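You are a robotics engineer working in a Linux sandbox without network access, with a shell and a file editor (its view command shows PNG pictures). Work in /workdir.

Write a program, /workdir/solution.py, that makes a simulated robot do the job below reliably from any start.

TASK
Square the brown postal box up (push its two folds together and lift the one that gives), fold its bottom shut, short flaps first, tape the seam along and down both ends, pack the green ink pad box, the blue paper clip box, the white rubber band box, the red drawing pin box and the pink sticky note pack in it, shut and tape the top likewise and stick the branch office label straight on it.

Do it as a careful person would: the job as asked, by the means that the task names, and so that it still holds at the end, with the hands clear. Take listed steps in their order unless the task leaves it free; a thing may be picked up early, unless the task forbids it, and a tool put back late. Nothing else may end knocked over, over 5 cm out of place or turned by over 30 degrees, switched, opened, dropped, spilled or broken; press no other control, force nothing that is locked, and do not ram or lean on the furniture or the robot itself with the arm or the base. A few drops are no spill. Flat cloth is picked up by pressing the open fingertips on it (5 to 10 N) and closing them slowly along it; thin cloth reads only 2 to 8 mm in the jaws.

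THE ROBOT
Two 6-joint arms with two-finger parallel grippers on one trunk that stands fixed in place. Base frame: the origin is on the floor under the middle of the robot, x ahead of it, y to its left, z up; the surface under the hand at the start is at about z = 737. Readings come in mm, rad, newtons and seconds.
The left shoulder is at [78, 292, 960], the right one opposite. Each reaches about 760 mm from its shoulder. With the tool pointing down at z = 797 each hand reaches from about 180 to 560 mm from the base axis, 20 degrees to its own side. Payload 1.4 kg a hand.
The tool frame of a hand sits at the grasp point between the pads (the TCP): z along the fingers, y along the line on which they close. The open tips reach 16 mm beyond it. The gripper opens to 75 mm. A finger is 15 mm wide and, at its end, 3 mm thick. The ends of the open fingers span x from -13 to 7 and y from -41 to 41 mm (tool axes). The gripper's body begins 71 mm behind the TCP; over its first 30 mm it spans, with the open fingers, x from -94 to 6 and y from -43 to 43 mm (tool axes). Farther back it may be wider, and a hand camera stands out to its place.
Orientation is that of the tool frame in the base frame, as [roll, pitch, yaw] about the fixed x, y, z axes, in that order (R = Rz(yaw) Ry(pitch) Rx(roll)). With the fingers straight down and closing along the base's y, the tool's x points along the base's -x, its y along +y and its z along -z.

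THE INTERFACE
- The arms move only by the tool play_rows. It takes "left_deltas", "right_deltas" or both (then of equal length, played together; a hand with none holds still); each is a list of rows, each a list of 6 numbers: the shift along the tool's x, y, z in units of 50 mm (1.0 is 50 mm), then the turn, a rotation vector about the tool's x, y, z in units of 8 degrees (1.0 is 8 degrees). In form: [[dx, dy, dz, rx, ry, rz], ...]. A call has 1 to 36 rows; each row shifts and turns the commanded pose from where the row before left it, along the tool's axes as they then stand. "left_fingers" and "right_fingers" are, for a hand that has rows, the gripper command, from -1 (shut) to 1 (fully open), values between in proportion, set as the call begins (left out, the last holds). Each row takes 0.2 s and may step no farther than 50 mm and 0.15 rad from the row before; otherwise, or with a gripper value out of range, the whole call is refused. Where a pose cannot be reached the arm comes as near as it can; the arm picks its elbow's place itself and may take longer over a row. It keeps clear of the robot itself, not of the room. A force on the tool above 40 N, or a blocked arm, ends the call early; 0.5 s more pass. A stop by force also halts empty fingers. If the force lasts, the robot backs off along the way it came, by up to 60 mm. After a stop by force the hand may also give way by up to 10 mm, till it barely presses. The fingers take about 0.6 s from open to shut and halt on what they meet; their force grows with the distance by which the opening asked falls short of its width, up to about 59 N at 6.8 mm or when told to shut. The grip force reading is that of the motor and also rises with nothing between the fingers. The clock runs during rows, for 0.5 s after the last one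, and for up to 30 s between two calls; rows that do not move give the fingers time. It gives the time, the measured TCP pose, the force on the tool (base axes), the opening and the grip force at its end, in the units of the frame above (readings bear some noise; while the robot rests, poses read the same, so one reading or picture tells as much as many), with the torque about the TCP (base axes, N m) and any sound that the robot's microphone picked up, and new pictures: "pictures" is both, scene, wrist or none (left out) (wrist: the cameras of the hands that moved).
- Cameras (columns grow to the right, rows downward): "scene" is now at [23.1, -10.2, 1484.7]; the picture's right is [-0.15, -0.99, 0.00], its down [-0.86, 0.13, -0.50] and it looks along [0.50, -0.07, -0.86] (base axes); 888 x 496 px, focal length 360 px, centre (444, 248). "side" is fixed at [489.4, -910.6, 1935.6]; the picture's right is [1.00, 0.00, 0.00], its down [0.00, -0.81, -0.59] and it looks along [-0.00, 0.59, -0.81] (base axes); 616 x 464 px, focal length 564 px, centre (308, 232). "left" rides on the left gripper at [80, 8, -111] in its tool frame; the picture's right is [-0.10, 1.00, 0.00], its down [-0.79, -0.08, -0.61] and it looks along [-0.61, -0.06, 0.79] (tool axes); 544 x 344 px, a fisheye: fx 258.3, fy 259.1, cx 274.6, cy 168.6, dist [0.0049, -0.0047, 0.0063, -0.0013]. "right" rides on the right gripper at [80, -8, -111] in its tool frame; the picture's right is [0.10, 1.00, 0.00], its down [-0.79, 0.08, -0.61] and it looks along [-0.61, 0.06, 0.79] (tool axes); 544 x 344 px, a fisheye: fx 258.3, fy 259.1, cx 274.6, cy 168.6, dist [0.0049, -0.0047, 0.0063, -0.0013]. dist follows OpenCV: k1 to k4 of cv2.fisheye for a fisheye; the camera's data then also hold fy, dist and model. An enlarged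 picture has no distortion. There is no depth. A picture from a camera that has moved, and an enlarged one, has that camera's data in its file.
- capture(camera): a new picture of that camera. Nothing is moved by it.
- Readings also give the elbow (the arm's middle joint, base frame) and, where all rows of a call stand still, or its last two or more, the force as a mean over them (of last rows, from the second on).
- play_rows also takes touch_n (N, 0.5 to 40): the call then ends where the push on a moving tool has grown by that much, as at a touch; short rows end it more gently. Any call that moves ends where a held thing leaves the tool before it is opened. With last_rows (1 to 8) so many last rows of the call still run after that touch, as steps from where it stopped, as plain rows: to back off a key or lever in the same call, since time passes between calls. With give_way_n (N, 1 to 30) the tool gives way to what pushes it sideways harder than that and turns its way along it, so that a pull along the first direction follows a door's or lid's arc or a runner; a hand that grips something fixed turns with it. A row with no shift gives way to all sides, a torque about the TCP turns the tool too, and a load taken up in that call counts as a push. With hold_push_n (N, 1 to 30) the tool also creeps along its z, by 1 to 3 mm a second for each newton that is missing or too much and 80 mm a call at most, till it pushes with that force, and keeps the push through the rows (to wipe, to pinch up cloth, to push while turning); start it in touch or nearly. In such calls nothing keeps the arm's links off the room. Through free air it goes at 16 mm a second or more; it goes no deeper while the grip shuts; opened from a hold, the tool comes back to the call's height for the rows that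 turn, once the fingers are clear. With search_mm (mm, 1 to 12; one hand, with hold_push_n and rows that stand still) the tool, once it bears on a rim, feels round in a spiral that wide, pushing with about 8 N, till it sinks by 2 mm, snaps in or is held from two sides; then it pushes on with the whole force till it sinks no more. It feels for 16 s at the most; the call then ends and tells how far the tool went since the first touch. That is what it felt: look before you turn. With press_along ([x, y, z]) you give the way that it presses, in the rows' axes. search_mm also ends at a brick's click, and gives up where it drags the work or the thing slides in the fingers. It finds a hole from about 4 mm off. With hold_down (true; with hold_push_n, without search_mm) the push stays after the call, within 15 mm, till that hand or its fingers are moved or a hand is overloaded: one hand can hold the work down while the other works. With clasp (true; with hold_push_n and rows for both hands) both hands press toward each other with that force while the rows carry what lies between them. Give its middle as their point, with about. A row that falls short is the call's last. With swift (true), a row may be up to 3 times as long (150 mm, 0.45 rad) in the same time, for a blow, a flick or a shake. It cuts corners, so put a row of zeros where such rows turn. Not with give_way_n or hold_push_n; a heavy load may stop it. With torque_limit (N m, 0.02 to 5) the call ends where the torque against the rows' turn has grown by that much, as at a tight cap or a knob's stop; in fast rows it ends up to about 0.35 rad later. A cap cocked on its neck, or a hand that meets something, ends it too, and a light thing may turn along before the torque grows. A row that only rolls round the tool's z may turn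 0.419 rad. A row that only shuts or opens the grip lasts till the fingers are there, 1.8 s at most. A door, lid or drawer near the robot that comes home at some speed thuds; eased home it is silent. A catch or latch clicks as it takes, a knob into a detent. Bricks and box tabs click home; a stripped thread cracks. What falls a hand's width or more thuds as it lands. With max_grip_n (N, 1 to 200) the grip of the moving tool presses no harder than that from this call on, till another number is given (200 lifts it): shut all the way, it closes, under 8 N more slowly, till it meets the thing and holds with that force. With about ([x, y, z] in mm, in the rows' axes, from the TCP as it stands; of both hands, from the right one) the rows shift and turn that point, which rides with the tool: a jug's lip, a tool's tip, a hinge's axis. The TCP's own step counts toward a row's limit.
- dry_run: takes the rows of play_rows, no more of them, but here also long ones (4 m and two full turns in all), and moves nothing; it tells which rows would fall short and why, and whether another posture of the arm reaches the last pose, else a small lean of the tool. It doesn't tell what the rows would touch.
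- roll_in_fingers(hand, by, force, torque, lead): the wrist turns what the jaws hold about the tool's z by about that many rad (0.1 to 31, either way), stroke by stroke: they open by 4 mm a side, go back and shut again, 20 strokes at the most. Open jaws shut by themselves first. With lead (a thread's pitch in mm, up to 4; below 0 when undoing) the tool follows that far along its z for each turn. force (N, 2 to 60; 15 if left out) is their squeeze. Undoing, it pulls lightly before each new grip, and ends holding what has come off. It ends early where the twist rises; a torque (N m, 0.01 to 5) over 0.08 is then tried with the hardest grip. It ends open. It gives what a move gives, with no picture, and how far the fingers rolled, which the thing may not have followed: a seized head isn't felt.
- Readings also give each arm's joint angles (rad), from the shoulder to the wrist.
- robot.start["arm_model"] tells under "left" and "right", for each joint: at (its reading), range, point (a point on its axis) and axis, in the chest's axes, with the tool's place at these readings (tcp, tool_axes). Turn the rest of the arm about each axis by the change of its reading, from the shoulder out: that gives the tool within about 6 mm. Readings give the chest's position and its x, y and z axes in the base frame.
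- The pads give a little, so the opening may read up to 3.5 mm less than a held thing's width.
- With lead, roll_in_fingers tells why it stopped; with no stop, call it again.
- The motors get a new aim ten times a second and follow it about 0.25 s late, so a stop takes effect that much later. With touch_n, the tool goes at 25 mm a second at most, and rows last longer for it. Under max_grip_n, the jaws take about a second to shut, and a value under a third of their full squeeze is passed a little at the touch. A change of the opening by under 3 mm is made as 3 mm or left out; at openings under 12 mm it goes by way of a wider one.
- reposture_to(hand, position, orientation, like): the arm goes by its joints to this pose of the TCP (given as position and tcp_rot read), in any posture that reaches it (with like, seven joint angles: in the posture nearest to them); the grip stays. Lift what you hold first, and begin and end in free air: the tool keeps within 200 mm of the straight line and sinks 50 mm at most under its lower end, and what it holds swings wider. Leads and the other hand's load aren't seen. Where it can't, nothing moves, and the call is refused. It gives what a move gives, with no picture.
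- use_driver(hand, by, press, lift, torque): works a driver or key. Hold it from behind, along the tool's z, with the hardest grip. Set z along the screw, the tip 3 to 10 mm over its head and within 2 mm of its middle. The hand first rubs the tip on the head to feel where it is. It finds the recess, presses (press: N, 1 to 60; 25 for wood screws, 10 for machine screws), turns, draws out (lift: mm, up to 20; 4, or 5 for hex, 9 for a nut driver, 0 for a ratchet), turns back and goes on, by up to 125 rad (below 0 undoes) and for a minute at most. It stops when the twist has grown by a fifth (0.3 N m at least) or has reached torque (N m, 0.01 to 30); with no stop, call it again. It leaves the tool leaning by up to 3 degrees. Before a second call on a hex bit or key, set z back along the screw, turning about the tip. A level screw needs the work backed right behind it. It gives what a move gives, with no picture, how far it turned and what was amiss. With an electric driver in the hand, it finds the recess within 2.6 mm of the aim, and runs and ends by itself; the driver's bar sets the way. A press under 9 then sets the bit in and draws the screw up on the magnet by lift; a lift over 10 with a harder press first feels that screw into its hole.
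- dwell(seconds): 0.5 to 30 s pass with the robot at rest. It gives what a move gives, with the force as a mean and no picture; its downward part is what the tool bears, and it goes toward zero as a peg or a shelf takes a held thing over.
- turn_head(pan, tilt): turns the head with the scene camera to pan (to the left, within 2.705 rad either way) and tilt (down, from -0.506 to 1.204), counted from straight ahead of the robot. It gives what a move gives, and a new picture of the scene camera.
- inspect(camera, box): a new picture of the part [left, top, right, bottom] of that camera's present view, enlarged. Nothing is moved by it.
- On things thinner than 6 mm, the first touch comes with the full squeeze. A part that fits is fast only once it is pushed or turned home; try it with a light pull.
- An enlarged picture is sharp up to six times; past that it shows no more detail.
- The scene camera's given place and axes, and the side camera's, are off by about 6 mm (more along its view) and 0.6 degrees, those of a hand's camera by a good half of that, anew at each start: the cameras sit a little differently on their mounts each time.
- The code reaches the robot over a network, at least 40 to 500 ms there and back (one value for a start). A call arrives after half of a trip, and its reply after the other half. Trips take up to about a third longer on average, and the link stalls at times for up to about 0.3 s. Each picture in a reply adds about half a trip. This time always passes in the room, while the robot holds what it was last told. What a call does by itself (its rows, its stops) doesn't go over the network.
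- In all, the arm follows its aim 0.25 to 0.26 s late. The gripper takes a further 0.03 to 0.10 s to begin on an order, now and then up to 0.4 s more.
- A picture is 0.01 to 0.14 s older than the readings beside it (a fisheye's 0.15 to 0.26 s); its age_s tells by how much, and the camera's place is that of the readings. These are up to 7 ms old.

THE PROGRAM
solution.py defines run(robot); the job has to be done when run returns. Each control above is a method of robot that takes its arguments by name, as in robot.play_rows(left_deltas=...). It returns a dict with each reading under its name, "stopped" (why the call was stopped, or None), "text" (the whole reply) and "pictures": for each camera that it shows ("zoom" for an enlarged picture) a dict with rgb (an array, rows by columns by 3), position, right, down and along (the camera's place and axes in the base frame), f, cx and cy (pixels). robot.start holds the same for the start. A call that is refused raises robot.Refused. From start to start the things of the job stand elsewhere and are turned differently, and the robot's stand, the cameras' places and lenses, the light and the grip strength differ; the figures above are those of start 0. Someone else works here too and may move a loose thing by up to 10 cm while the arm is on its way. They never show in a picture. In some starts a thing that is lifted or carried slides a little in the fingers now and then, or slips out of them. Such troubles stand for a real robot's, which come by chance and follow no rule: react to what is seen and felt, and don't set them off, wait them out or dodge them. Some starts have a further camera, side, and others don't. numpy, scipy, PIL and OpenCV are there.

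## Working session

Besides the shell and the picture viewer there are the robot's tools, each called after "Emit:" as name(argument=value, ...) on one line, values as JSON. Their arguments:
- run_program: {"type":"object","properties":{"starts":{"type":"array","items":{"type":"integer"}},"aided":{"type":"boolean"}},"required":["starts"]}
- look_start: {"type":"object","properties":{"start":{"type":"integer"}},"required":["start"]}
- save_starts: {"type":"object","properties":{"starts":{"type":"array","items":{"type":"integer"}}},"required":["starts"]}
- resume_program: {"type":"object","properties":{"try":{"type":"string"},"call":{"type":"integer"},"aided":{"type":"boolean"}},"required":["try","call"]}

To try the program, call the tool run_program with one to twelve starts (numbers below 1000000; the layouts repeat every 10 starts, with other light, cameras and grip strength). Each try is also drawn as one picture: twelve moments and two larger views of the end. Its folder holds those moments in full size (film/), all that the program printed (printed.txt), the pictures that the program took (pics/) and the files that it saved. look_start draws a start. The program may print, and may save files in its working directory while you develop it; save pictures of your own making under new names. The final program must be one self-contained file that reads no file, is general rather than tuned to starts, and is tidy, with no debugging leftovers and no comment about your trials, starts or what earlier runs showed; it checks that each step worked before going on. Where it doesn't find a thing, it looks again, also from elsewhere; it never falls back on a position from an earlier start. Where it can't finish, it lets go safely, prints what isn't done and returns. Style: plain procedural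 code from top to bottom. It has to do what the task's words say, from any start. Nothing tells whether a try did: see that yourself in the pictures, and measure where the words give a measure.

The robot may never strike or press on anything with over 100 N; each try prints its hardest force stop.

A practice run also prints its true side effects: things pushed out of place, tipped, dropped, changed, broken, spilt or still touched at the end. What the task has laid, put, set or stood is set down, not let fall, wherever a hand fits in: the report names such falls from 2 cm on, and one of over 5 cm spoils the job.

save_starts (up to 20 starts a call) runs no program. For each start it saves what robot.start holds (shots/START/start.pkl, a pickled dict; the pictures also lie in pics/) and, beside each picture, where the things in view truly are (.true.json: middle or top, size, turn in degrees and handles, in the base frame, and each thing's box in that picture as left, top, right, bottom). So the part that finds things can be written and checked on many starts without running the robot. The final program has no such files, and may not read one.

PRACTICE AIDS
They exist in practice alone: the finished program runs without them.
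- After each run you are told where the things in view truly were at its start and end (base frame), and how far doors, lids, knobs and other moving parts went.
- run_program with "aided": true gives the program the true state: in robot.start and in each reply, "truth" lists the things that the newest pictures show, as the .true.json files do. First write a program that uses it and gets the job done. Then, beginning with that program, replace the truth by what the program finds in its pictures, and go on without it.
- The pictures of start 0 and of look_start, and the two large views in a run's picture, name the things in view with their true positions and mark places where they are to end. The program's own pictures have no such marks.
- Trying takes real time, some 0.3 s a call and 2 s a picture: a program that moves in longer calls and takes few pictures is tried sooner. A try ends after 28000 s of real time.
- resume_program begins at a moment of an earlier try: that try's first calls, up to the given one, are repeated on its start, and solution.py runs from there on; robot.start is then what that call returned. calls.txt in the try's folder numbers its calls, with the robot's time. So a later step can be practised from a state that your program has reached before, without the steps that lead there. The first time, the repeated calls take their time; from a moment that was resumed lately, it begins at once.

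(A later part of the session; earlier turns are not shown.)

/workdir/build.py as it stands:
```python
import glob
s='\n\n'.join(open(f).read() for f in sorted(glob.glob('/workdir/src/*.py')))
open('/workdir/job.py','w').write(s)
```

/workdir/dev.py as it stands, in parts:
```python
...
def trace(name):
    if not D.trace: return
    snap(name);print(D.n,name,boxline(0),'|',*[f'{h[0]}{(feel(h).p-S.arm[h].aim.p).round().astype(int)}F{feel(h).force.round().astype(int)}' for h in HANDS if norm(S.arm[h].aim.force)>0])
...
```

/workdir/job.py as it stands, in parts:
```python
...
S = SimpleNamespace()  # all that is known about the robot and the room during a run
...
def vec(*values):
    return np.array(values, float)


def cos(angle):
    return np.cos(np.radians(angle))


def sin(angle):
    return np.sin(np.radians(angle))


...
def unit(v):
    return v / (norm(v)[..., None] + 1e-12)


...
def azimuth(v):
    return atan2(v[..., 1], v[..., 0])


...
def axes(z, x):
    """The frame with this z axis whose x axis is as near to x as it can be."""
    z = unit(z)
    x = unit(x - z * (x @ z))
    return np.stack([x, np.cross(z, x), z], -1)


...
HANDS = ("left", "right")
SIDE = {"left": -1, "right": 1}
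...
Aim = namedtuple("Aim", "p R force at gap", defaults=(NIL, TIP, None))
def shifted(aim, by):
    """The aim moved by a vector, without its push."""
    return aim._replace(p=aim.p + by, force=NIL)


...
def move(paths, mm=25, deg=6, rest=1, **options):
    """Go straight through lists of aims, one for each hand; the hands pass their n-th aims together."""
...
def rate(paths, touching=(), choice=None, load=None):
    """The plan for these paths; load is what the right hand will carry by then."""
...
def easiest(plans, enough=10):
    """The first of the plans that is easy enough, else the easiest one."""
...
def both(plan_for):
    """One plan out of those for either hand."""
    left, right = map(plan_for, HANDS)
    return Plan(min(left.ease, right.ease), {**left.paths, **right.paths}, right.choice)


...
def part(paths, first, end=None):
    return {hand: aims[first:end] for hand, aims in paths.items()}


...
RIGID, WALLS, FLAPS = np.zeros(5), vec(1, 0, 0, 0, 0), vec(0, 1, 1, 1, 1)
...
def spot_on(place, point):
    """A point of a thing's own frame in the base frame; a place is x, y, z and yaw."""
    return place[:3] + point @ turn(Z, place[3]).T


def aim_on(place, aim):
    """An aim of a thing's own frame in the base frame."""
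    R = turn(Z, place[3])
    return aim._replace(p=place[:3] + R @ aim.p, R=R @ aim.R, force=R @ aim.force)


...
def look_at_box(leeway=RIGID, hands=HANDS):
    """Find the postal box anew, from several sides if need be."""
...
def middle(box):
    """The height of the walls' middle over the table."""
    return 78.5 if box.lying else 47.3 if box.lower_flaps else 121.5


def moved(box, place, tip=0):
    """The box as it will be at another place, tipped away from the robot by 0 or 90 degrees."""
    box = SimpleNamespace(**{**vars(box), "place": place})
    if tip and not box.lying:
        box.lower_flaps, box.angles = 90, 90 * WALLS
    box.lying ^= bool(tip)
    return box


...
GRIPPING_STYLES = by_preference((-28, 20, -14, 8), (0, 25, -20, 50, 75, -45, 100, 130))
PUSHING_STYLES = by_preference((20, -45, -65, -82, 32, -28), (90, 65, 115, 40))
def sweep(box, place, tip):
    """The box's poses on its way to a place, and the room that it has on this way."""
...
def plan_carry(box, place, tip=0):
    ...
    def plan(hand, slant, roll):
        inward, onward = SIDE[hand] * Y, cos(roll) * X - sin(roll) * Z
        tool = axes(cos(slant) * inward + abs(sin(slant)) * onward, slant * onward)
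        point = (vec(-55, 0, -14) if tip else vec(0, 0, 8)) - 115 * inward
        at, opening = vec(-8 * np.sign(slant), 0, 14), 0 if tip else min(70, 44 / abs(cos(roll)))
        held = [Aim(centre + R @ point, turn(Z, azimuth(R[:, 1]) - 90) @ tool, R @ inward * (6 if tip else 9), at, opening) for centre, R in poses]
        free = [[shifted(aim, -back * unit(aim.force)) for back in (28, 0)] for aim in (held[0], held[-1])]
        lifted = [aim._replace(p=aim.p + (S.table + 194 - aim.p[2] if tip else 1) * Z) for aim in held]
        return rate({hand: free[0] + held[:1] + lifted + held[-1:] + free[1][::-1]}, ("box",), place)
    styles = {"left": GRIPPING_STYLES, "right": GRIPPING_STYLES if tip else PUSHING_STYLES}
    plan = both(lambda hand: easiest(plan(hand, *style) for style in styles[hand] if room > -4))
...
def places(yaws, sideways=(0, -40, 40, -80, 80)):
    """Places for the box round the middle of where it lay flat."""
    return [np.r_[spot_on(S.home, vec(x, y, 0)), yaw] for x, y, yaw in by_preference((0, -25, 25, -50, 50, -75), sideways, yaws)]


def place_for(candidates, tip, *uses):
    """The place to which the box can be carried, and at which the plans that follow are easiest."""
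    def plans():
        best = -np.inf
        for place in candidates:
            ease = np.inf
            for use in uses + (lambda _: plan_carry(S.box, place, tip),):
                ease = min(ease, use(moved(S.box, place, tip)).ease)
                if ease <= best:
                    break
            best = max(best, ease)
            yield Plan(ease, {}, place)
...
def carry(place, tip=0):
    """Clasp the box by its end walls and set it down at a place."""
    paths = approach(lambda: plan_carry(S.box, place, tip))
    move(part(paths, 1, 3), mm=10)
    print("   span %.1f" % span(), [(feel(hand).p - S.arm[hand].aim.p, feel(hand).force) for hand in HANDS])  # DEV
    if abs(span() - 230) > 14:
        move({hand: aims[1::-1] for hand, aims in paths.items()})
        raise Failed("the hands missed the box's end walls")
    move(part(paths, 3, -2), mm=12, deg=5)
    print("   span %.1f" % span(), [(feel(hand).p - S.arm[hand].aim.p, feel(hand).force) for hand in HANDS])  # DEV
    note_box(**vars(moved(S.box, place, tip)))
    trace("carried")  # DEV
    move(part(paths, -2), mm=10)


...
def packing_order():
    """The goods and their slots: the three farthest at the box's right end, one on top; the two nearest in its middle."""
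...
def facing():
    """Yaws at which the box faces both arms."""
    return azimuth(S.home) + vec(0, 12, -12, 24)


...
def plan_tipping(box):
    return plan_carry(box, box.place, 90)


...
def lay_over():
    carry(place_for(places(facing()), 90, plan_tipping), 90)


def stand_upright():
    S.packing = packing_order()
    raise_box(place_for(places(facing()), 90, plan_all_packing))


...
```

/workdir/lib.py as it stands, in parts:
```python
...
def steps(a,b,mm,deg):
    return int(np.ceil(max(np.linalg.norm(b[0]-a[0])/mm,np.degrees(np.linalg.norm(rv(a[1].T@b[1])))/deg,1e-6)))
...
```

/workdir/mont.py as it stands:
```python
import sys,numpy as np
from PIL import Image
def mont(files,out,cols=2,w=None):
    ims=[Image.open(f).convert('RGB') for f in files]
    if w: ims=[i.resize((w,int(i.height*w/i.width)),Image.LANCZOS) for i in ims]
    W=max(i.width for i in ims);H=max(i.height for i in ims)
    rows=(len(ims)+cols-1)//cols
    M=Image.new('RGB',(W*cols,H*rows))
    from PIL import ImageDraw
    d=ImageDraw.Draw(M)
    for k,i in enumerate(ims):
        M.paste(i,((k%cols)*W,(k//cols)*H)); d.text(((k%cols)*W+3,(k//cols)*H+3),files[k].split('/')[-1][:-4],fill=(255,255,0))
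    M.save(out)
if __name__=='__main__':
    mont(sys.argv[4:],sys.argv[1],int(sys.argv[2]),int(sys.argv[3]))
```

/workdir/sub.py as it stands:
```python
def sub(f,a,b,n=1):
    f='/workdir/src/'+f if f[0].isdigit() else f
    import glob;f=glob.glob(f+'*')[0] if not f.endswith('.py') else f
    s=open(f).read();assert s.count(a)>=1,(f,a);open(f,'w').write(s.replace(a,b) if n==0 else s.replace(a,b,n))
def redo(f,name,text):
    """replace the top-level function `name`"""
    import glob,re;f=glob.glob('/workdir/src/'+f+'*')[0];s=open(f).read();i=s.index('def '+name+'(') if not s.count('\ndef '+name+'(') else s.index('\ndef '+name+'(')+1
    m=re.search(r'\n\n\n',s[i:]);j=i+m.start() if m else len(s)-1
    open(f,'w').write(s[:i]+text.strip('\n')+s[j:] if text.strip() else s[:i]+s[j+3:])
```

```bash
cd /workdir && cat src/70_tape.py src/75_pack.py src/80_label.py src/90_main.py; cat mock.py mocks.sh last.sh outs.sh
```

```text
# ---------------------------------------------------------------- taping

ROLLER = vec(141.5, -50.5, 29)
GUN_BALLS = np.array([(x, -17.7, 29, 20) for x in (-140, -110, -80, -45)] + [(122, -38, 29, 28)]
                     + [(36.5 + x, 8.5 + y, 29, 30) for x in (-20, 20) for y in (-20, 20)])
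# The gun lies with its handle toward the robot and can only be taken with the camera over the handle.
# The wrist reaches round both ends of the box only with the camera toward the roller, so the gun is turned first.
PLAIN_GRIP = Aim(vec(-52, -17.7, 26), pointing(0, 75), NIL, NIL, 60)
WORKING_GRIP = Aim(vec(-52, -17.7, 26), pointing(0, 80, 180), NIL, NIL, 60)


def gun_load(grip):
    return Load(4.3, (vec(8, -5, 29) - grip.p) @ grip.R, np.c_[(GUN_BALLS[:, :3] - grip.p) @ grip.R, GUN_BALLS[:, 3]])


def rolling(along, height, lean, force=NIL):
    """The gun's roller over the seam, from the middle of the box's top; the handle leans forward."""
    gun = axes(-X, -cos(lean) * Z - sin(lean) * Y)
    return Aim(vec(0, along, height), gun @ WORKING_GRIP.R, force, (ROLLER - WORKING_GRIP.p) @ WORKING_GRIP.R, 0)


PRESS, TAB = 4.5, 60
FIRST_END = [rolling(-160, -TAB, 0), rolling(-126, -TAB, 0), rolling(-125.5, -TAB, 0, PRESS * Y), rolling(-125.5, -8, 5, PRESS * Y)]
FIRST_HALF = [rolling(-126, -6, 5), rolling(-123, 10, 8), rolling(-108, 14, 10), rolling(-106, 12, 10, -PRESS * Z), rolling(10, 12, 5, -PRESS * Z)]
SECOND_HALF = [FIRST_HALF[-1], rolling(106, 12, 30, -PRESS * Z)]
SECOND_END = [rolling(108, 14, 40), rolling(123, 10, 52), rolling(127, -6, 55), rolling(125.5, -8, 55, -PRESS * Y), rolling(125.5, -TAB, 55, -PRESS * Y)]
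CUTTING = [rolling(130, -TAB, 30, -PRESS * Y), rolling(135, -TAB, 30), rolling(185, 20 - TAB, 30)]


def plan_taping(box):
    """The gun's stroke; the left hand first holds both flaps shut, then steadies the box from beside the seam."""
    top = box.place + vec(0, 0, middle(box) + 47.3, 0)

    def plan(stroke, holds):
        alone = rate(paths_on(top, {"right": stroke}), ("box", GUN.name), load=gun_load(WORKING_GRIP))
        if alone.ease < -4:
            return alone
        return easiest(rate(paths_on(top, {"left": [hold] * len(stroke), "right": stroke}), ("box", GUN.name), load=gun_load(WORKING_GRIP)) for hold in holds)

    first = plan(FIRST_END + FIRST_HALF, (Aim(vec(0, 78, 4), pointing(heading, dip), -21 * Z, TIP, 75)
                                          for heading, dip in by_preference((-95, -110, -80), (45, 35, 55))))
    second = plan(SECOND_HALF + SECOND_END + CUTTING, (Aim(vec(60, along, 4), pointing(heading, dip), -18 * Z, TIP, 0)
                                                       for along, heading, dip in by_preference((20, -20), (-150, -130, -170, -115), (35, 45, 25))))
    return Plan(min(first.ease, second.ease), {}, (first.paths, second.paths))


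def over(aim, height=60):
    return shifted(aim, height * Z)


def gun_rest():
    """A place near its own at which the gun lies turned for the working grip, out of the box's way."""
    home = S.gun_home

    def plan(x, y, spin):
        place = home + vec(0, 0, 0, spin)
        place[:3] += spot_on(home, PLAIN_GRIP.p + vec(x, y, 0)) - spot_on(place, PLAIN_GRIP.p)
        balls = spot_on(place, GUN_BALLS[:, :3])
        room = min(min(room_round(ball, GUN.name) - radius for ball, radius in zip(balls, GUN_BALLS[:, 3])) - 6, within_table(balls[3:]) + 30)
        if room > -4:
            grips = [aim_on(place, grip) for grip in (PLAIN_GRIP, WORKING_GRIP)]
            room = min(room, rate({"right": grips + [over(grip) for grip in grips]}, (GUN.name, "table")).ease, 10)
        return Plan(room + norm(balls - S.home[:3]).min() / 40 - 5, {}, place)
    return feasible(easiest((plan(*choice) for choice in itertools.product(range(-100, 161, 20), range(-140, 41, 20), range(40, 111, 10))), np.inf)).choice


def reach_for(thing, hand, grip, back):
    """Take a hand to where its way to a grip on a thing begins, following the thing if it has been moved meanwhile."""
    expected = np.inf
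    for _ in range(4):
        look_for(thing, hand)
        confirmed, expected = norm(S.place[thing.name] - expected) < 5, S.place[thing.name]
        place = find(thing, look_from({hand: aim_on(expected, shifted(grip, back))}), expected[:3], 130)
        if confirmed or place is not None and norm(place - expected) < 8:
            return aim_on(expected, grip)
    raise Failed(f"the {thing.name} does not stay in its place")


def take_gun(grip):
    aim = reach_for(GUN, "right", grip, 70 * Z)
    move({"right": [over(aim, 30), aim]}, mm=15)
    settle("right")
    fingers("right", 0, max_grip_n=200)
    print("   gun gap", gap("right"))  # DEV
    if not 16 < gap("right") < 27:
        move({"right": [aim, over(aim)]})
        raise Failed("the fingers missed the tape gun's handle")
    S.arm["right"].load = gun_load(grip)
    del S.solids[GUN.name]


def put_gun(place, grip):
    aim = opened(aim_on(place, grip), 0)
    move({"right": [over(aim, 12), aim]}, mm=8)
    S.arm["right"].load = None
    note(GUN, place)
    move({"right": [aim, opened(aim, grip.gap)]}, rest=2)
    move({"right": [over(S.arm["right"].aim)]})


def turn_gun(place):
    """Lift the gun over its neighbours and lay it down at a place near by."""
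    take_gun(PLAIN_GRIP)
    move({"right": [over(S.arm["right"].aim, 15)]}, mm=8)
    move({"right": [over(opened(aim_on(place, PLAIN_GRIP), 0), 15)]}, mm=12, deg=5)
    put_gun(place, PLAIN_GRIP)


def tape_seam():
    take_gun(WORKING_GRIP)
    move({"right": [over(S.arm["right"].aim, 90)]}, mm=15)
    first, second = feasible(plan_taping(S.box)).choice
    travel({"right": first["right"][0], "left": over(first["left"][0], 70)}, pace=0.7)
    move({"left": [shifted(first["left"][0], 30 * Z), first["left"][0]]}, mm=8)
    trace("held")  # DEV
    move({"right": first["right"], "left": resisting(first["left"][0], first["right"])}, mm=7, deg=4)
    trace("half")  # DEV
    move({"left": [over(first["left"][0], 0), over(first["left"][0], 40)]})
    travel({"left": over(second["left"][0], 30)}, rest=0)
    move({"left": [over(second["left"][0], 0), second["left"][0]]}, mm=10)
    move({"right": second["right"], "left": resisting(second["left"][0], second["right"])}, mm=7, deg=4)
    trace("taped")  # DEV
    note_box(angles=90 * (WALLS + FLAPS))
    move({"left": [over(second["left"][0], 0), over(second["left"][0], 40)]})
    travel({"left": resting("left")})
    travel({"right": over(opened(aim_on(S.place[GUN.name], WORKING_GRIP), 0), 90)}, pace=0.7)
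    put_gun(S.place[GUN.name], WORKING_GRIP)


def resting(hand):
    pose = posture(hand, vec(5, -10, 110, 55, 90, 0))
    return Aim(pose.p, pose.R, at=NIL)
# ---------------------------------------------------------------- packing
# The hand is nearly as long as the box, so its slant settles where along the box it sets a thing down.

FLOOR = 7.5
Slot = namedtuple("Slot", "slants across bottom")


def packing_order():
    """The goods and their slots: the three farthest at the box's right end, one on top; the two nearest in its middle."""
    by_distance = sorted(GOODS, key=lambda thing: norm(S.place[thing.name][:3] - SHOULDER["left"]))
    (short, long), (first, second, third) = [sorted(group, key=lambda thing: thing.blocks[0][2]) for group in (by_distance[:2], by_distance[2:])]
    pile = FLOOR + max(first.blocks[0][5], second.blocks[0][5])
    end, centre = (35, 40), (0, 4, 8, 12)
    return [(first, Slot(end, -34, FLOOR)), (second, Slot(end, 34, FLOOR)), (third, Slot(end, 0, pile)),
            (long, Slot(centre, -34, FLOOR)), (short, Slot(centre, 34, FLOOR))]


def plan_packing(box, thing, slot):
    """The way down into a slot; the choice is the grip that goes with it."""
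    _, _, length, width, _, height = thing.blocks[0]

    def plan(slant):
        along = max(-9 - 1.7 * slant, -72)
        right_end = along - 13 if slant < 20 else -104
        grip = Aim(vec(right_end + length / 2 - along, 0, max(21, height - 5)), pointing(0, 90 - slant), NIL, NIL, width + 20)
        goal = Aim(vec(slot.across, along, slot.bottom + grip.p[2]), turn(Y, -slot.across / 4) @ turn(Z, -90) @ grip.R, NIL, NIL, 0)
        way = [shifted(goal, vec(-slot.across * inward, aside, top - goal.p[2]))
               for inward, aside, top in ((0.5, 12, 215), (0.3, 10, 95), (0.2, 0, 70))] + [goal]
        pick = rate({"left": [aim_on(S.place[thing.name], grip)]}, [good.name for good in GOODS] + ["box", "table"])
        put = rate(paths_on(box.place, {"left": way}), [good.name for good in GOODS] + ["box", "table"], grip)
        return put._replace(ease=min(put.ease, pick.ease) + 6)
    return easiest(map(plan, slot.slants))


def plan_all_packing(box):
    return Plan(min(plan_packing(box, thing, slot).ease for thing, slot in S.packing), {})


def pack(index):
    thing, slot = S.packing[index]
    look_at_box((0, 8, 8, 8), hands=("left",))
    _, paths, grip = plan_packing(S.box, thing, slot)
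    aim = reach_for(thing, "left", grip, 65 * Z)
    move({"left": [over(aim, 30), aim]}, mm=15)
    settle("left")
    fingers("left", 0, rows=5, max_grip_n=14)
    print("   gap", gap("left"))  # DEV
    width = thing.blocks[0][3]
    if abs(gap("left") - width) > 6:
        move({"left": [aim, over(aim)]})
        raise Failed(f"the fingers missed the {thing.name}")
    S.arm["left"].load = Load(0.6, -grip.p @ grip.R, np.array([np.r_[(15 * Z - grip.p) @ grip.R, 30]]))
    del S.solids[thing.name]
    move({"left": [over(S.arm["left"].aim, 70)]}, mm=15, rest=0)
    travel(starts(paths))
    move(part(paths, 1, 3), mm=14)
    settle("left")
    goal = paths["left"][-1]
    move({"left": [over(goal, 4), pushing(goal, -2 * Z)]}, mm=8)
    print("   down", feel("left").p - goal.p, feel("left").force)  # DEV
    trace("in")  # DEV
    S.arm["left"].load = None
    move({"left": [opened(goal, width + 8)]}, rest=2, max_grip_n=200)
    move({"left": [opened(aim, width + 8) for aim in paths["left"][::-1]]}, mm=18, rest=0)
# ---------------------------------------------------------------- labelling

def plan_labelling(box):
    def plan(heading, dip, roll):
        grip = Aim(vec(-39, 0, 75), pointing(heading, dip, roll), NIL, TIP, 30)
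        pick = [shifted(grip, -45 * X), grip, shifted(grip, 110 * Z)]
        put = [Aim(vec(-36, -75, 98 + rise), turn(Z, 90) @ grip.R, NIL, TIP, 0) for rise in (80, 0)]
        return Plan(min(rate(paths_on(S.place[LABEL.name], {"right": pick}), (LABEL.name,)).ease,
                        rate(paths_on(box.place, {"right": put}), ("box",)).ease), {}, (heading, dip, roll))
    return easiest(itertools.starmap(plan, by_preference((0, -20, -40, 20), (15, 25, 35), (90, -90))))


def stick_label():
    feasible(plan_labelling(S.box))
# ---------------------------------------------------------------- the job

def begin(robot):
    S.robot, S.reply, S.scene_error = robot, robot.start, NO_ERROR
    S.arm = {hand: SimpleNamespace(error=USUAL_ERROR, load=None, gap=gap(hand), heading=np.zeros(6),
                                   sent=Aim(*read_pose(hand), at=NIL)) for hand in HANDS}
    for hand in HANDS:
        take_over(hand)
    S.view = {camera: view_of(robot.start["pictures"][camera], camera) for camera in HANDS + ("scene",)}
    S.table = 825  # until the table has been seen, keep well above it and short of its far half
    S.solids = {"robot": solids_of([(-32, 0, 400, 780, 0, 795), (0, 0, 100, 100, 0, 1500)], np.zeros(4)),
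                "card": solids_of([(750, 0, 400, 900, 0, 1020)], np.zeros(4))}
    S.place = {}


FOLDING = (plan_short_flaps, plan_creasing, plan_near_flap, plan_far_flap)


def facing():
    """Yaws at which the box faces both arms."""
    return azimuth(S.home) + vec(0, 12, -12, 24)


def stand_up():
    raise_box(place_for(places(facing()), 90, *FOLDING))


def turn_for_taping():
    carry(place_for(places(azimuth(S.home) / 2 + vec(60, 72, 48, 84)), 0, plan_taping))


def turn_gun_aside():
    turn_gun(gun_rest())


def turn_gun_home():
    turn_gun(S.gun_home)


def plan_tipping(box):
    return plan_carry(box, box.place, 90)


def turn_back():
    carry(place_for(places(facing()), 0, plan_tipping))


def lay_over():
    carry(place_for(places(facing()), 90, plan_tipping), 90)


def stand_upright():
    S.packing = packing_order()
    raise_box(place_for(places(facing()), 90, plan_all_packing))


def set_for_folding():
    if min(plan(S.box).ease for plan in FOLDING) < 5:
        carry(place_for(places(facing()), 0, *FOLDING))


def turn_for_labelling():
    carry(place_for(places(facing()), 0, plan_labelling))


STEPS = [("looking round", survey), ("squaring the box up", square_up), ("standing it bottom up", stand_up),
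         ("creasing its right bottom flap", crease_short_flap, "right", "left"), ("creasing its left bottom flap", crease_short_flap, "left", "right"), ("folding its bottom", fold_flaps), ("turning it for the tape gun", turn_for_taping),
         ("turning the tape gun", turn_gun_aside), ("taping the bottom", tape_seam),
         ("turning the box back", turn_back), ("laying it over", lay_over), ("standing it upright", stand_upright),
         *[(f"packing thing {index + 1} of {len(GOODS)}", pack, index) for index in range(len(GOODS))],
         ("setting the box for folding", set_for_folding), ("creasing its right top flap", crease_short_flap, "right", "left"), ("creasing its left top flap", crease_short_flap, "left", "right"), ("folding its top", fold_flaps),
         ("turning it for the tape gun", turn_for_taping), ("taping the top", tape_seam),
         ("putting the tape gun back", turn_gun_home), ("turning the box for the label", turn_for_labelling),
         ("sticking the label on", stick_label)]
"""kinematic mock of the whole job on the true layouts: python3 mock.py [-v] layouts..."""
from off import *
import json,io
V='-v' in sys.argv
def truth(n):
    T={}
    for m in(n,n+10):
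        for f in glob.glob(f'/workdir/shots/{m}/pics/*.true.json'):
            j=json.load(open(f))
            for t in (j if isinstance(j,list) else j['things']): T.setdefault(t['name'].replace('brown postal box ',''),t)
    return T
LAY={0:(417,-60,-99,359,-502,-75),1:(568,119,-65,605,-331,-74),2:(469,143,-76,580,-300,-52),3:(478,71,-102,406,-366,-100),4:(556,168,-80,691,-254,-83),5:(402,53,-83,471,-401,-57),6:(457,-46,-87,492,-503,-90),7:(441,-59,-105,344,-509,-75),8:(458,-89,-111,320,-496,-99),9:(481,-118,-94,451,-566,-80)}
M=SimpleNamespace()
def why(covers):
    r={'arms':between(*covers['left'],*covers['right']).min()}
    for h,(c,ra) in covers.items():
        r[h[0]+'self']=between(c[:,:10],ra[:10],c[:,14:],ra[14:]).min()
        for n in S.solids:
            k=slice(4,23) if n=='box' or n in M.touch else slice(4,None)
            for so in S.solids[n]:
                if n=='box' and M.nobox: continue
                r[h[0]+':'+n[:6]]=min(r.get(h[0]+':'+n[:6],99),(distance(so,c[:,k])-ra[k]).min())
    return r
def play(paths,**o):
    M.rows+=max(map(len,paths.values()))+3.5;M.calls+=1;cov={}
    for h in HANDS:
        a=paths.get(h,[S.arm[h].aim]);q,m=joints_for(h,a);cov[h]=cover(h,q,[x.gap for x in a])
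        i=m.argmin();j=np.minimum(q[i]-JOINT_MIN,JOINT_MAX-q[i]);k=h[0]+(f'q{j.argmin()+1}' if j.min()<=m[i] else 'reach');M.r[k]=min(M.r.get(k,99),m[i])
        S.arm[h].q,S.arm[h].aim=q[-1],a[-1]
        if a[-1].gap is not None: M.was[h]=S.arm[h].gap or M.was[h];S.arm[h].gap=a[-1].gap
    for k,v in why(cov).items(): M.r[k]=min(M.r.get(k,99),v)
job.play=play;job.settle=lambda *a,**k:None;job.feel=lambda h,at=None:S.arm[h].aim;job.close_up=lambda *a:None
job.look_from=lambda g:(job.travel(g),[])[1];job.fit_box=lambda v,l,*a:(l[0]>50 and note_box(angles=90*WALLS),True)[1];job.find=lambda t,*a,**k:S.place[t.name]
D.trace=False;job.gap=lambda h:3 if M.was[h]==34 else 21.8 if h=='right' else M.was[h]-20
for name in ('check_flaps','check_tape','check_packed','check_label','check_grip'): setattr(job,name,lambda *a,**k:None)
def setup(n):
    T=truth(n);vars(S).clear();S.table=T['goods board']['centre'][2]-4;S.place={};L=LAY[n];M.was={h:75 for h in HANDS}
    S.solids={"robot": solids_of([(-32, 0, 400, 780, 0, 795), (0, 0, 100, 100, 0, 1500)], np.zeros(4))}
    S.arm={h:SimpleNamespace(error=USUAL_ERROR,load=None,gap=75,heading=np.zeros(6),q=vec(*SURVEY[-1])) for h in HANDS}
    for h in HANDS: p=posture(h,S.arm[h].q);S.arm[h].aim=Aim(p.p,p.R,at=NIL)
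    for g in GOODS: t=T[g.name];job.note(g,vec(*t['centre'][:2],S.table+8,wrap(t['yaw']+90,180)))
    G={0:(357,-327,-9),1:(577,-171,13),4:(603,-110,15),6:(447,-336,2),8:(382,-359,-10),9:(448,-388,-5)}.get(n,(*spot_on(vec(*L[:2],0,L[2]+90),vec(0,-280,0))[:2],L[2]+90));t=T.get('red tape gun',dict(centre=G,yaw=G[2]));job.note(GUN,vec(*t['centre'][:2],S.table,t['yaw']));job.note(LABEL,vec(*L[3:5],S.table,L[5]+90))
    c=vec(*L[:2],S.table,L[2]+90);S.box=SimpleNamespace(place=np.r_[spot_on(c,75*Y),c[3]],lying=True,lower_flaps=0,angles=2*WALLS);note_box();note_homes()
    g=np.array([S.place[x.name] for x in GOODS]);S.solids['wall']=solids_of([(0,410,2000,400,-500,1000)],g.mean(0))
    S.solids['card']=solids_of([(300,0,200,460,0,100),(340,0,200,460,0,200),(380,0,200,460,0,290)],c)
if __name__=='__main__':
  for n in [int(a) for a in sys.argv[1:] if a!='-v'] or range(10):
    setup(n);M.rows=M.calls=0;print('L',n,S.home.round());t0=time.time()
    for i,(name,fn,*a) in list(enumerate(STEPS))[1:]:
        M.r={};M.touch=[GUN.name] if 'gun' in fn.__name__ or 'tape' in fn.__name__ else [];M.nobox=any(k in fn.__name__ for k in('pack','fold_','square','stand','lay','turn_f','turn_b','tape'));t=time.time();err=''
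        try:
            with contextlib.redirect_stdout(io.StringIO()) as o: fn(*a)
        except Failed as e: err='FAILED '+str(e)[:30]+' @'+','.join(f.name for f in traceback.extract_tb(e.__traceback__)[2:-1])+' '+' '.join(l.strip() for l in o.getvalue().split('\n') if 'ease' in l)
        low={k:int(v) for k,v in M.r.items() if v<4}
        if V or low or err: print(f'  {i} {fn.__name__} {(S.box.place-S.home)[[0,1,3]].round().astype(int)} {time.time()-t:.0f}s',low or '',err)
        if err: break
    print(f'  sim {M.rows*.2:.0f}s calls {M.calls} cpu {time.time()-t0:.0f}s')
#!/bin/bash
cd /workdir; echo ${@:-0 1 2 3 4 5 6 7 8 9} | tr ' ' '\n' | OMP_NUM_THREADS=1 OPENBLAS_NUM_THREADS=1 xargs -P2 -I{} sh -c 'python3 mock.py $V {} > /tmp/mock_{}.txt 2>&1'
for n in ${@:-0 1 2 3 4 5 6 7 8 9}; do grep -v ' pack .*} $' /tmp/mock_$n.txt; done
#!/bin/bash
# last.sh cols width glob...
d=$(ls -dt /workdir/runs/*/ | head -1); cd $d; echo $d; cat out.txt
rm -f /workdir/v/a.png; if [ $# -gt 0 ]; then c=$1; w=$2; shift; shift; python3 /workdir/mont.py /workdir/v/a.png $c $w $(ls -tr $@); fi
#!/bin/bash
# outs.sh [tail n]: out.txt of all starts of the newest run
n=$(ls /workdir/runs | tail -1 | cut -d_ -f1); for d in /workdir/runs/${n}_*; do echo "## $(basename $d)"; tail -${1:-200} $d/out.txt; done
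```

```bash
cd /workdir && cat runs/058*/out.txt | cut -c1-220 | head -30; python3 - <<'E'
from sub import *
sub('75','(0, 8, 8, 8)','8 * FLAPS')
sub('62','(vec(-55, 0, -14) if tip','(vec(-42, 0, -14) if tip')
sub('62','(6 if tip else 9)','9')
sub('62','''("box",), place)
    styles = {"left"''','''("box",), (slant, roll))
    styles = {"left"''')
sub('30','''    left, right = map(plan_for, HANDS)
''','''    left, right = map(plan_for, HANDS)
    S.styles = left.choice, right.choice  # DEV
''')
sub('62','''    move(part(paths, 3, -2), mm=12, deg=5)
''','''    print(S.styles)  # DEV
    for i in range(3, 11):  # DEV
        move(part(paths, i, i + 1), mm=9, deg=5); trace("c%d" % i)  # DEV
''')
E
python3 build.py; cat > exp.py <<'E'
from dev import *
def setup(steps):
    return steps[:12]
E
```

```text
resumed /workdir/runs/056_start6/state_10_168_t416.6.pkl
== 10 laying it over call 168 t 416.6
   box [460 -46  -5  90  90  90  90  90] moved [8 0 1] q 0.23 170    true [2.2 0.3 2.5] yaw+0.1 w=90 bb=90 fb=90 lb=90 rb=90
   box [458 -46  -5  90  90  90  90  90] moved [-2 -1  0] q 0.29 173    true [4.3 1.2 2.5] yaw-0.1 w=90 bb=90 fb=90 lb=90 rb=90
   span 228.9 [(array([ 0.3, -0.3, -3.3]), array([ 0.1, -6.4,  1.4])), (array([-5.8,  1.4,  0.8]), array([ 0.5,  5.9, -0.3]))]
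   span 202.0 [(array([ -0.4, -12.9,  33.4]), array([ 0.1, -0.7, -4.9])), (array([-9.8, 14.3, 33.3]), array([-1.2, -0.2, -5.2]))]
176 carried [-16.  11.   3.] yaw-8.9 w=90 bb=90 fb=90 lb=90 rb=90 | l[  0 -13  33]F[ 0 -1 -5] r[-10  14  33]F[-1  0 -5]
== 11 standing it upright call 177 t 448.7
   box [434  49 -24  90   0   0   0   0] moved [-19  94 -30] q 0.01 179    true [-13.4  75.4   2.5] yaw-35.3 w=90 bb=90 fb=90 lb=89 rb=89
   box [438  31 -34  90   0   0   0   0] moved [-14  76 -40] q 0.30 181    true [1.8 1.8 2.5] yaw-0.1 w=90 bb=90 fb=90 rb=89
   ease 3
181 463.7   File "/workdir/job.py", line 1724, in stand_upright
    raise_box(place_for(places(facing()), 90, plan_all_packing))
    ~~~~~~~~~^^^^^^^^^^^^^^^^^^^^^^^^^^^^^^^^^^^^^^^^^^^^^^^^^^^
  File "/workdir/job.py", line 1296, in raise_box
    paths = approach(lambda: plan_raising(S.box, place))
  File "/workdir/job.py", line 1066, in approach
    views, expected = look_from(starts(paths)), S.box.place
                      ~~~~~~~~~^^^^^^^^^^^^^^^
  File "/workdir/job.py", line 563, in look_from
    travel(goals, rest=4, pictures="wrist")
    ~~~~~~^^^^^^^^^^^^^^^^^^^^^^^^^^^^^^^^^
  File "/workdir/job.py", line 462, in travel
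    raise Failed("there is no free way for the arms")
job.Failed: there is no free way for the arms

heard [(143, 'rip, rip, rip'), (144, 'rip'), (149, 'rip, rip, rip, rip'), (150, 'snap')]
```

Emit:
resume_program(try="056_start6", call=168, aided=true)

```text
start 6: the program ran to its end; ended at 485 s after 33 calls; force stops 0; side effects: none; picture: runs/059_start6/film.png
truly, at the start (base frame, mm): brown postal box middle [453.0, 29.0, 744.0], turned -87.0 degrees; green ink pad box middle [482.0, 236.0, 761.0], turned 87.0 degrees; brown postal box inside top [413.0, 27.0, 820.0], turned -87.0 degrees; blue paper clip box middle [592.0, 231.0, 763.0], turned 87.0 degrees; white rubber band box middle [418.0, 329.0, 765.0], turned 87.0 degrees; red drawing pin box middle [600.0, 320.0, 764.0], turned 87.0 degrees; pink sticky note pack middle [512.0, 324.0, 766.0], turned 87.0 degrees; branch office label middle [492.0, -503.0, 817.0], turned -90.0 degrees; brown postal box back bottom flap middle [377.0, -125.0, 753.0], turned to 0.0 degrees (shut 90.0, open 0.0); brown postal box right bottom flap middle [383.0, -160.0, 746.0], turned to -0.0 degrees (shut 90.0, open 0.0); goods board middle [506.0, 280.0, 746.0], turned 87.0 degrees; brown postal box front bottom flap middle [369.0, 25.0, 744.0], turned to 0.0 degrees (shut 90.0, open 0.0); brown postal box left bottom flap middle [371.0, 60.0, 750.0], turned to 0.0 degrees (shut 90.0, open 0.0); brown postal box back wall middle [461.0, -120.0, 753.0], turned to 178.0 degrees (shut 90.0, open 0.0); brown postal box right wall middle [463.0, -156.0, 746.0], turned to 2.0 degrees (shut 90.0, open 0.0); brown postal box left wall middle [451.0, 64.0, 750.0], turned to 2.0 degrees (shut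 90.0, open 0.0)
truly, at the end (base frame, mm): brown postal box middle [480.0, 63.0, 789.0], turned -71.0 degrees; green ink pad box middle [482.0, 236.0, 761.0], turned 87.0 degrees; brown postal box inside top [408.0, 37.0, 750.0], turned -71.0 degrees; blue paper clip box middle [592.0, 231.0, 763.0], turned 87.0 degrees; white rubber band box middle [418.0, 329.0, 765.0], turned 87.0 degrees; red drawing pin box middle [600.0, 320.0, 764.0], turned 87.0 degrees; pink sticky note pack middle [512.0, 324.0, 766.0], turned 87.0 degrees; branch office label middle [492.0, -503.0, 817.0], turned -90.0 degrees; brown postal box front top flap middle [480.0, 62.0, 873.0], turned to 0.8 degrees (shut 90.0, open 0.0); brown postal box left top flap middle [370.0, 143.0, 869.0], turned to -0.0 degrees (shut 90.0, open 0.0); brown postal box left wall middle [370.0, 143.0, 789.0], turned to 90.0 degrees (shut 90.0, open 0.0); brown postal box back top flap middle [336.0, 12.0, 873.0], turned to 1.0 degrees (shut 90.0, open 0.0); brown postal box right top flap middle [445.0, -68.0, 869.0], turned to 0.0 degrees (shut 90.0, open 0.0); brown postal box left bottom flap middle [383.0, 107.0, 747.0], turned to 89.9 degrees (shut 90.0, open 0.0); brown postal box front bottom flap middle [444.0, 50.0, 744.0], turned to 90.2 degrees (shut 90.0, open 0.0); brown postal box back wall middle [335.0, 12.0, 789.0], turned to 90.0 degrees (shut 90.0, open 0.0)
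truly, parts that move: brown postal box back bottom flap turns from 90 (shut) to 0 (open) degrees: 0 at the start, 0 to 90.3 on the way, 90.2 at the end; brown postal box right bottom flap turns from 90 (shut) to 0 (open) degrees: -0 at the start, -0 to 90 on the way, 89.9 at the end; brown postal box front bottom flap turns from 90 (shut) to 0 (open) degrees: 0 at the start, 0 to 90.3 on the way, 90.2 at the end; brown postal box left bottom flap turns from 90 (shut) to 0 (open) degrees: 0 at the start, 0 to 90 on the way, 89.9 at the end; brown postal box back wall turns from 90 (shut) to 0 (open) degrees: 178 at the start, 89.9 to 178 on the way, 90 at the end; brown postal box right wall turns from 90 (shut) to 0 (open) degrees: 2 at the start, 2 to 90.1 on the way, 90 at the end; brown postal box left wall turns from 90 (shut) to 0 (open) degrees: 2 at the start, 2 to 90.1 on the way, 90 at the end; brown postal box left top flap turns from 90 (shut) to 0 (open) degrees: 0 at the start, 0 to 0 on the way, -0 at the end
```

```bash
cd /workdir && ./last.sh 5 300 '[0-9]*.png' | cut -c1-200
```

```text
/workdir/runs/059_start6/
resumed /workdir/runs/056_start6/state_10_168_t416.6.pkl
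== 10 laying it over call 168 t 416.6
   box [460 -46  -5  90  90  90  90  90] moved [8 0 1] q 0.23 170    true [2.1 0.2 2.5] yaw+0.1 w=90 bb=90 fb=90 lb=90 rb=90
   box [458 -48  -5  90  90  90  90  90] moved [-3 -2  0] q 0.32 172    true [4.8 2.4 2.5] yaw-0.1 w=90 bb=90 fb=90 lb=90 rb=90
   span 229.0 [(array([-1. , -0.8, -4.2]), array([-1.1, -8.1,  0.8])), (array([-2.7,  0.3,  1.1]), array([0.7, 9.1, 0. ]))]
((20, 50), (-28, 75))
175 c3 [-36.6   2.8  15.4] yaw-0.1 TILT24 w=90 bb=90 fb=90 lb=90 rb=90 | l[ 1  0 -4]F[-2 -8  1] r[0 1 0]F[-1  8  0]
177 c4 [-41.5   1.8  15. ] yaw+2.8 TILT25 w=90 bb=90 fb=90 lb=90 rb=90 | l[-2  2 -7]F[  2 -11   1] r[2 2 1]F[-4  5  1]
179 c5 [-42.6  -0.3  13.5] yaw+4.9 TILT25 w=90 bb=90 fb=90 lb=89 rb=89 | l[ -4   1 -10]F[  2 -11   1] r[2 2 0]F[-4  5  1]
181 c6 [-39.6  -1.   14.3] yaw+6.5 TILT25 w=90 bb=90 fb=90 lb=89 rb=89 | l[-3  1 -8]F[  2 -11   0] r[ 1  2 -1]F[-4  5  1]
183 c7 [-34.2  -2.5  13.2] yaw+8.5 TILT25 w=90 bb=90 fb=90 lb=89 rb=89 | l[-3  0 -9]F[  2 -11   0] r[ 2  1 -1]F[-4  6  1]
185 c8 [-27.6  -3.4  13.3] yaw+10.3 TILT25 w=90 bb=90 fb=90 lb=89 rb=89 | l[-4 -1 -9]F[  2 -10   1] r[ 1  0 -1]F[-4  8  1]
187 c9 [-18.1  -2.4  15.2] yaw+12.2 TILT24 w=90 bb=90 fb=90 lb=89 rb=89 | l[-4 -2 -7]F[ 2 -9  1] r[ 1 -1  1]F[-3  9  0]
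189 c10 [-13.8  -3.3 -28.6] yaw+8.7 TILT34 w=90 bb=90 fb=90 lb=89 rb=89 | l[15 -1 20]F[ 0 -9 -1] r[-1  0  3]F[-1  9  0]
   span 229.0 [(array([15.3, -0.8, 19.5]), array([ 0. , -9. , -1.3])), (array([-0.7, -0.4,  2.8]), array([-1.5,  9.1,  0.2]))]
190 carried [-6.3 -1.8 14.8] yaw-2.5 TILT34 w=90 bb=90 fb=90 lb=89 rb=89 | l[15 -1 20]F[ 0 -9 -1] r[-1  0  3]F[-1  9  0]
== 11 standing it upright call 191 t 454.2
   box [370 -52   5  90   0   0   0   0] moved [-82  -7  -1] q 0.25 193    true [2.7 0.4 2.4] yaw+0.0 w=90 bb=90 fb=90 lb=89 rb=89
   box [369 -55   5  90   0   0   0   0] moved [-1 -2  0] q 0.31 195    true [4.1 2.7 2.4] yaw+0.2 w=90 bb=90 fb=90 lb=89 rb=89
   gap 2.9
   gap 2.9
199 raised [10.6  1.8  4.2] yaw+1.1 w=90 fb=90 lb=89 | l[ 5  2 -1]F[ 0 -1 -3]
== end call 201 t 485.2
heard [(143, 'rip, rip, rip'), (144, 'rip'), (149, 'rip, rip, rip, rip'), (150, 'snap')]
```

View /workdir/v/a.png

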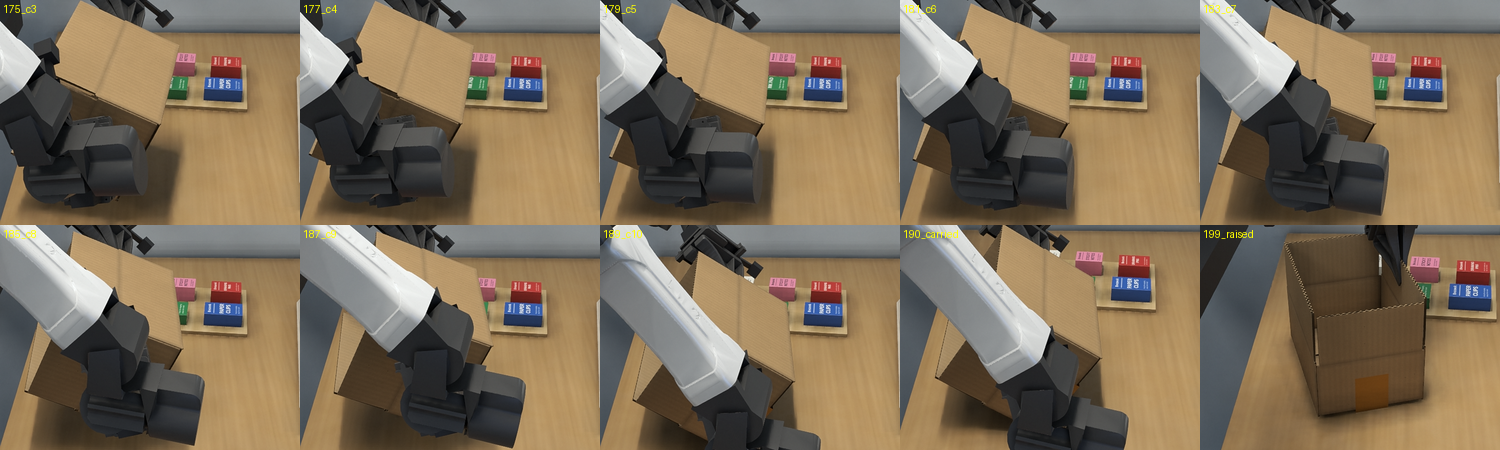

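```bash
cd /workdir && python3 - <<'E'
from sub import *
redo('62','plan_carry','''
def clasping(hand, stations, slant, roll, opening):
    """A hand's plan for pressing on an end wall and passing the stations, each a place on the box's long axis."""
    inward, onward = SIDE[hand] * Y, cos(roll) * X - sin(roll) * Z
    tool = axes(cos(slant) * inward + abs(sin(slant)) * onward, slant * onward)
    hold = Aim(-115 * inward, tool, 9 * inward, vec(-8 * np.sign(slant), 0, 14), opening * min(70, 44 / abs(cos(roll))))
    held = [aim_on(station, hold) for station in stations]
    free = [[shifted(aim, -back * unit(aim.force)) for back in (28, 0)] for aim in (held[0], held[-1])]
    return rate({hand: free[0] + held + free[1][::-1]}, ("box",), (slant, roll))


def plan_carry(box, place):
    """Both hands clasp the box by its end walls and slide it to a place."""
    poses, room = sweep(box, place, 0)
    stations = [np.r_[centre + 8 * Z, azimuth(R[:, 0])] for centre, R in poses]
    styles = {"left": GRIPPING_STYLES, "right": PUSHING_STYLES}
    plan = both(lambda hand: easiest(clasping(hand, stations, *style, True) for style in styles[hand] if room > -4))
    return plan._replace(ease=min(plan.ease, room))


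def plan_overturning(box, place):
    """Lifted off its middle by shut fingertips, the box swings past its side. It is then rolled over its bottom edge."""
    arc = [vec(-95, 0, 180)] + [vec(130 * sin(angle) - 78.5, 0, 130 * cos(angle)) for angle in (-8, 8, 22, 35, 47, 58)]
    stations = [np.r_[spot_on(box.place, vec(-35, 0, middle(box) - 22)), box.place[3]]] + [np.r_[spot_on(place, point), place[3]] for point in arc]
    room = sweep(box, place, 0)[1]
    plan = both(lambda hand: easiest(clasping(hand, stations, *style, False) for style in GRIPPING_STYLES if room > -4))
    return plan._replace(ease=min(plan.ease, room))


MOVES = {0: plan_carry, 90: plan_raising, 180: plan_overturning}
''')
sub('62','plan_carry(S.box, place, tip),)','MOVES[tip](S.box, place),)')
sub('62','plan_carry(S.box, place, tip))','MOVES[tip](S.box, place))')
sub('62','box.lying ^= bool(tip)','box.lying ^= tip == 90')
sub('62','by 0 or 90 degrees','by 0, 90 or 180 degrees')
sub('62','range(3, 11)','range(3, len(paths["left"]) - 2)')
redo('90','plan_tipping','''def plan_tipping(box):
    return plan_overturning(box, box.place)''')
redo('90','lay_over','''def lay_over():
    S.packing = packing_order()
    carry(place_for(places(facing()), 180, plan_all_packing), 180)''')
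redo('90','stand_upright','''def stand_upright():
    look_at_box(8 * FLAPS)''')
E
python3 build.py; cat > exp.py <<'E'
from dev import *
def setup(steps):
    return steps[:17]
E
```

```text
(no output)
```

Emit:
resume_program(try="056_start6", call=168, aided=true)

```text
start 6: the program ran to its end; ended at 651 s after 109 calls; force stops 0; side effects: post pad is still touched; post carton left is still touched; post clips is still touched; picture: runs/060_start6/film.png
truly, at the start (base frame, mm): brown postal box middle [453.0, 29.0, 744.0], turned -87.0 degrees; green ink pad box middle [482.0, 236.0, 761.0], turned 87.0 degrees; brown postal box inside top [413.0, 27.0, 820.0], turned -87.0 degrees; blue paper clip box middle [592.0, 231.0, 763.0], turned 87.0 degrees; white rubber band box middle [418.0, 329.0, 765.0], turned 87.0 degrees; red drawing pin box middle [600.0, 320.0, 764.0], turned 87.0 degrees; pink sticky note pack middle [512.0, 324.0, 766.0], turned 87.0 degrees; branch office label middle [492.0, -503.0, 817.0], turned -90.0 degrees; brown postal box back bottom flap middle [377.0, -125.0, 753.0], turned to 0.0 degrees (shut 90.0, open 0.0); brown postal box right bottom flap middle [383.0, -160.0, 746.0], turned to -0.0 degrees (shut 90.0, open 0.0); goods board middle [506.0, 280.0, 746.0], turned 87.0 degrees; brown postal box front bottom flap middle [369.0, 25.0, 744.0], turned to 0.0 degrees (shut 90.0, open 0.0); brown postal box left bottom flap middle [371.0, 60.0, 750.0], turned to 0.0 degrees (shut 90.0, open 0.0); brown postal box back wall middle [461.0, -120.0, 753.0], turned to 178.0 degrees (shut 90.0, open 0.0); brown postal box right wall middle [463.0, -156.0, 746.0], turned to 2.0 degrees (shut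 90.0, open 0.0); brown postal box left wall middle [451.0, 64.0, 750.0], turned to 2.0 degrees (shut 90.0, open 0.0)
truly, at the end (base frame, mm): brown postal box middle [529.0, -248.0, 863.0], turned -63.0 degrees; green ink pad box middle [409.0, -54.0, 768.0], turned 28.0 degrees; brown postal box inside top [598.0, -213.0, 902.0], turned -63.0 degrees; blue paper clip box middle [553.0, -163.0, 939.0], turned 39.0 degrees; white rubber band box middle [415.0, 338.0, 765.0], turned 90.0 degrees; red drawing pin box middle [633.0, -225.0, 924.0], turned 31.0 degrees; pink sticky note pack middle [600.0, -268.0, 926.0], turned 41.0 degrees; branch office label middle [492.0, -503.0, 817.0], turned -90.0 degrees; brown postal box left top flap middle [546.0, -113.0, 783.0], turned to -1.4 degrees (shut 90.0, open 0.0); brown postal box left wall middle [547.0, -113.0, 863.0], turned to 90.1 degrees (shut 90.0, open 0.0); brown postal box front top flap middle [532.0, -247.0, 779.0], turned to 4.9 degrees (shut 90.0, open 0.0); brown postal box left bottom flap middle [564.0, -147.0, 905.0], turned to 90.0 degrees (shut 90.0, open 0.0); brown postal box front bottom flap middle [563.0, -231.0, 908.0], turned to 90.3 degrees (shut 90.0, open 0.0); brown postal box back top flap middle [661.0, -181.0, 779.0], turned to 8.6 degrees (shut 90.0, open 0.0); brown postal box back bottom flap middle [632.0, -195.0, 908.0], turned to 90.3 degrees (shut 90.0, open 0.0); brown postal box back wall middle [666.0, -178.0, 863.0], turned to 89.9 degrees (shut 90.0, open 0.0)
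truly, parts that move: brown postal box back bottom flap turns from 90 (shut) to 0 (open) degrees: 0 at the start, 0 to 90.3 on the way, 90.3 at the end; brown postal box right bottom flap turns from 90 (shut) to 0 (open) degrees: -0 at the start, -0 to 90.1 on the way, 90 at the end; brown postal box front bottom flap turns from 90 (shut) to 0 (open) degrees: 0 at the start, 0 to 90.4 on the way, 90.3 at the end; brown postal box left bottom flap turns from 90 (shut) to 0 (open) degrees: 0 at the start, 0 to 90.1 on the way, 90 at the end; brown postal box back wall turns from 90 (shut) to 0 (open) degrees: 178 at the start, 89.9 to 178 on the way, 89.9 at the end; brown postal box right wall turns from 90 (shut) to 0 (open) degrees: 2 at the start, 2 to 90.1 on the way, 90.1 at the end; brown postal box left wall turns from 90 (shut) to 0 (open) degrees: 2 at the start, 2 to 90.1 on the way, 90.1 at the end; brown postal box left top flap turns from 90 (shut) to 0 (open) degrees: 0 at the start, -1.4 to 0 on the way, -1.4 at the end
```

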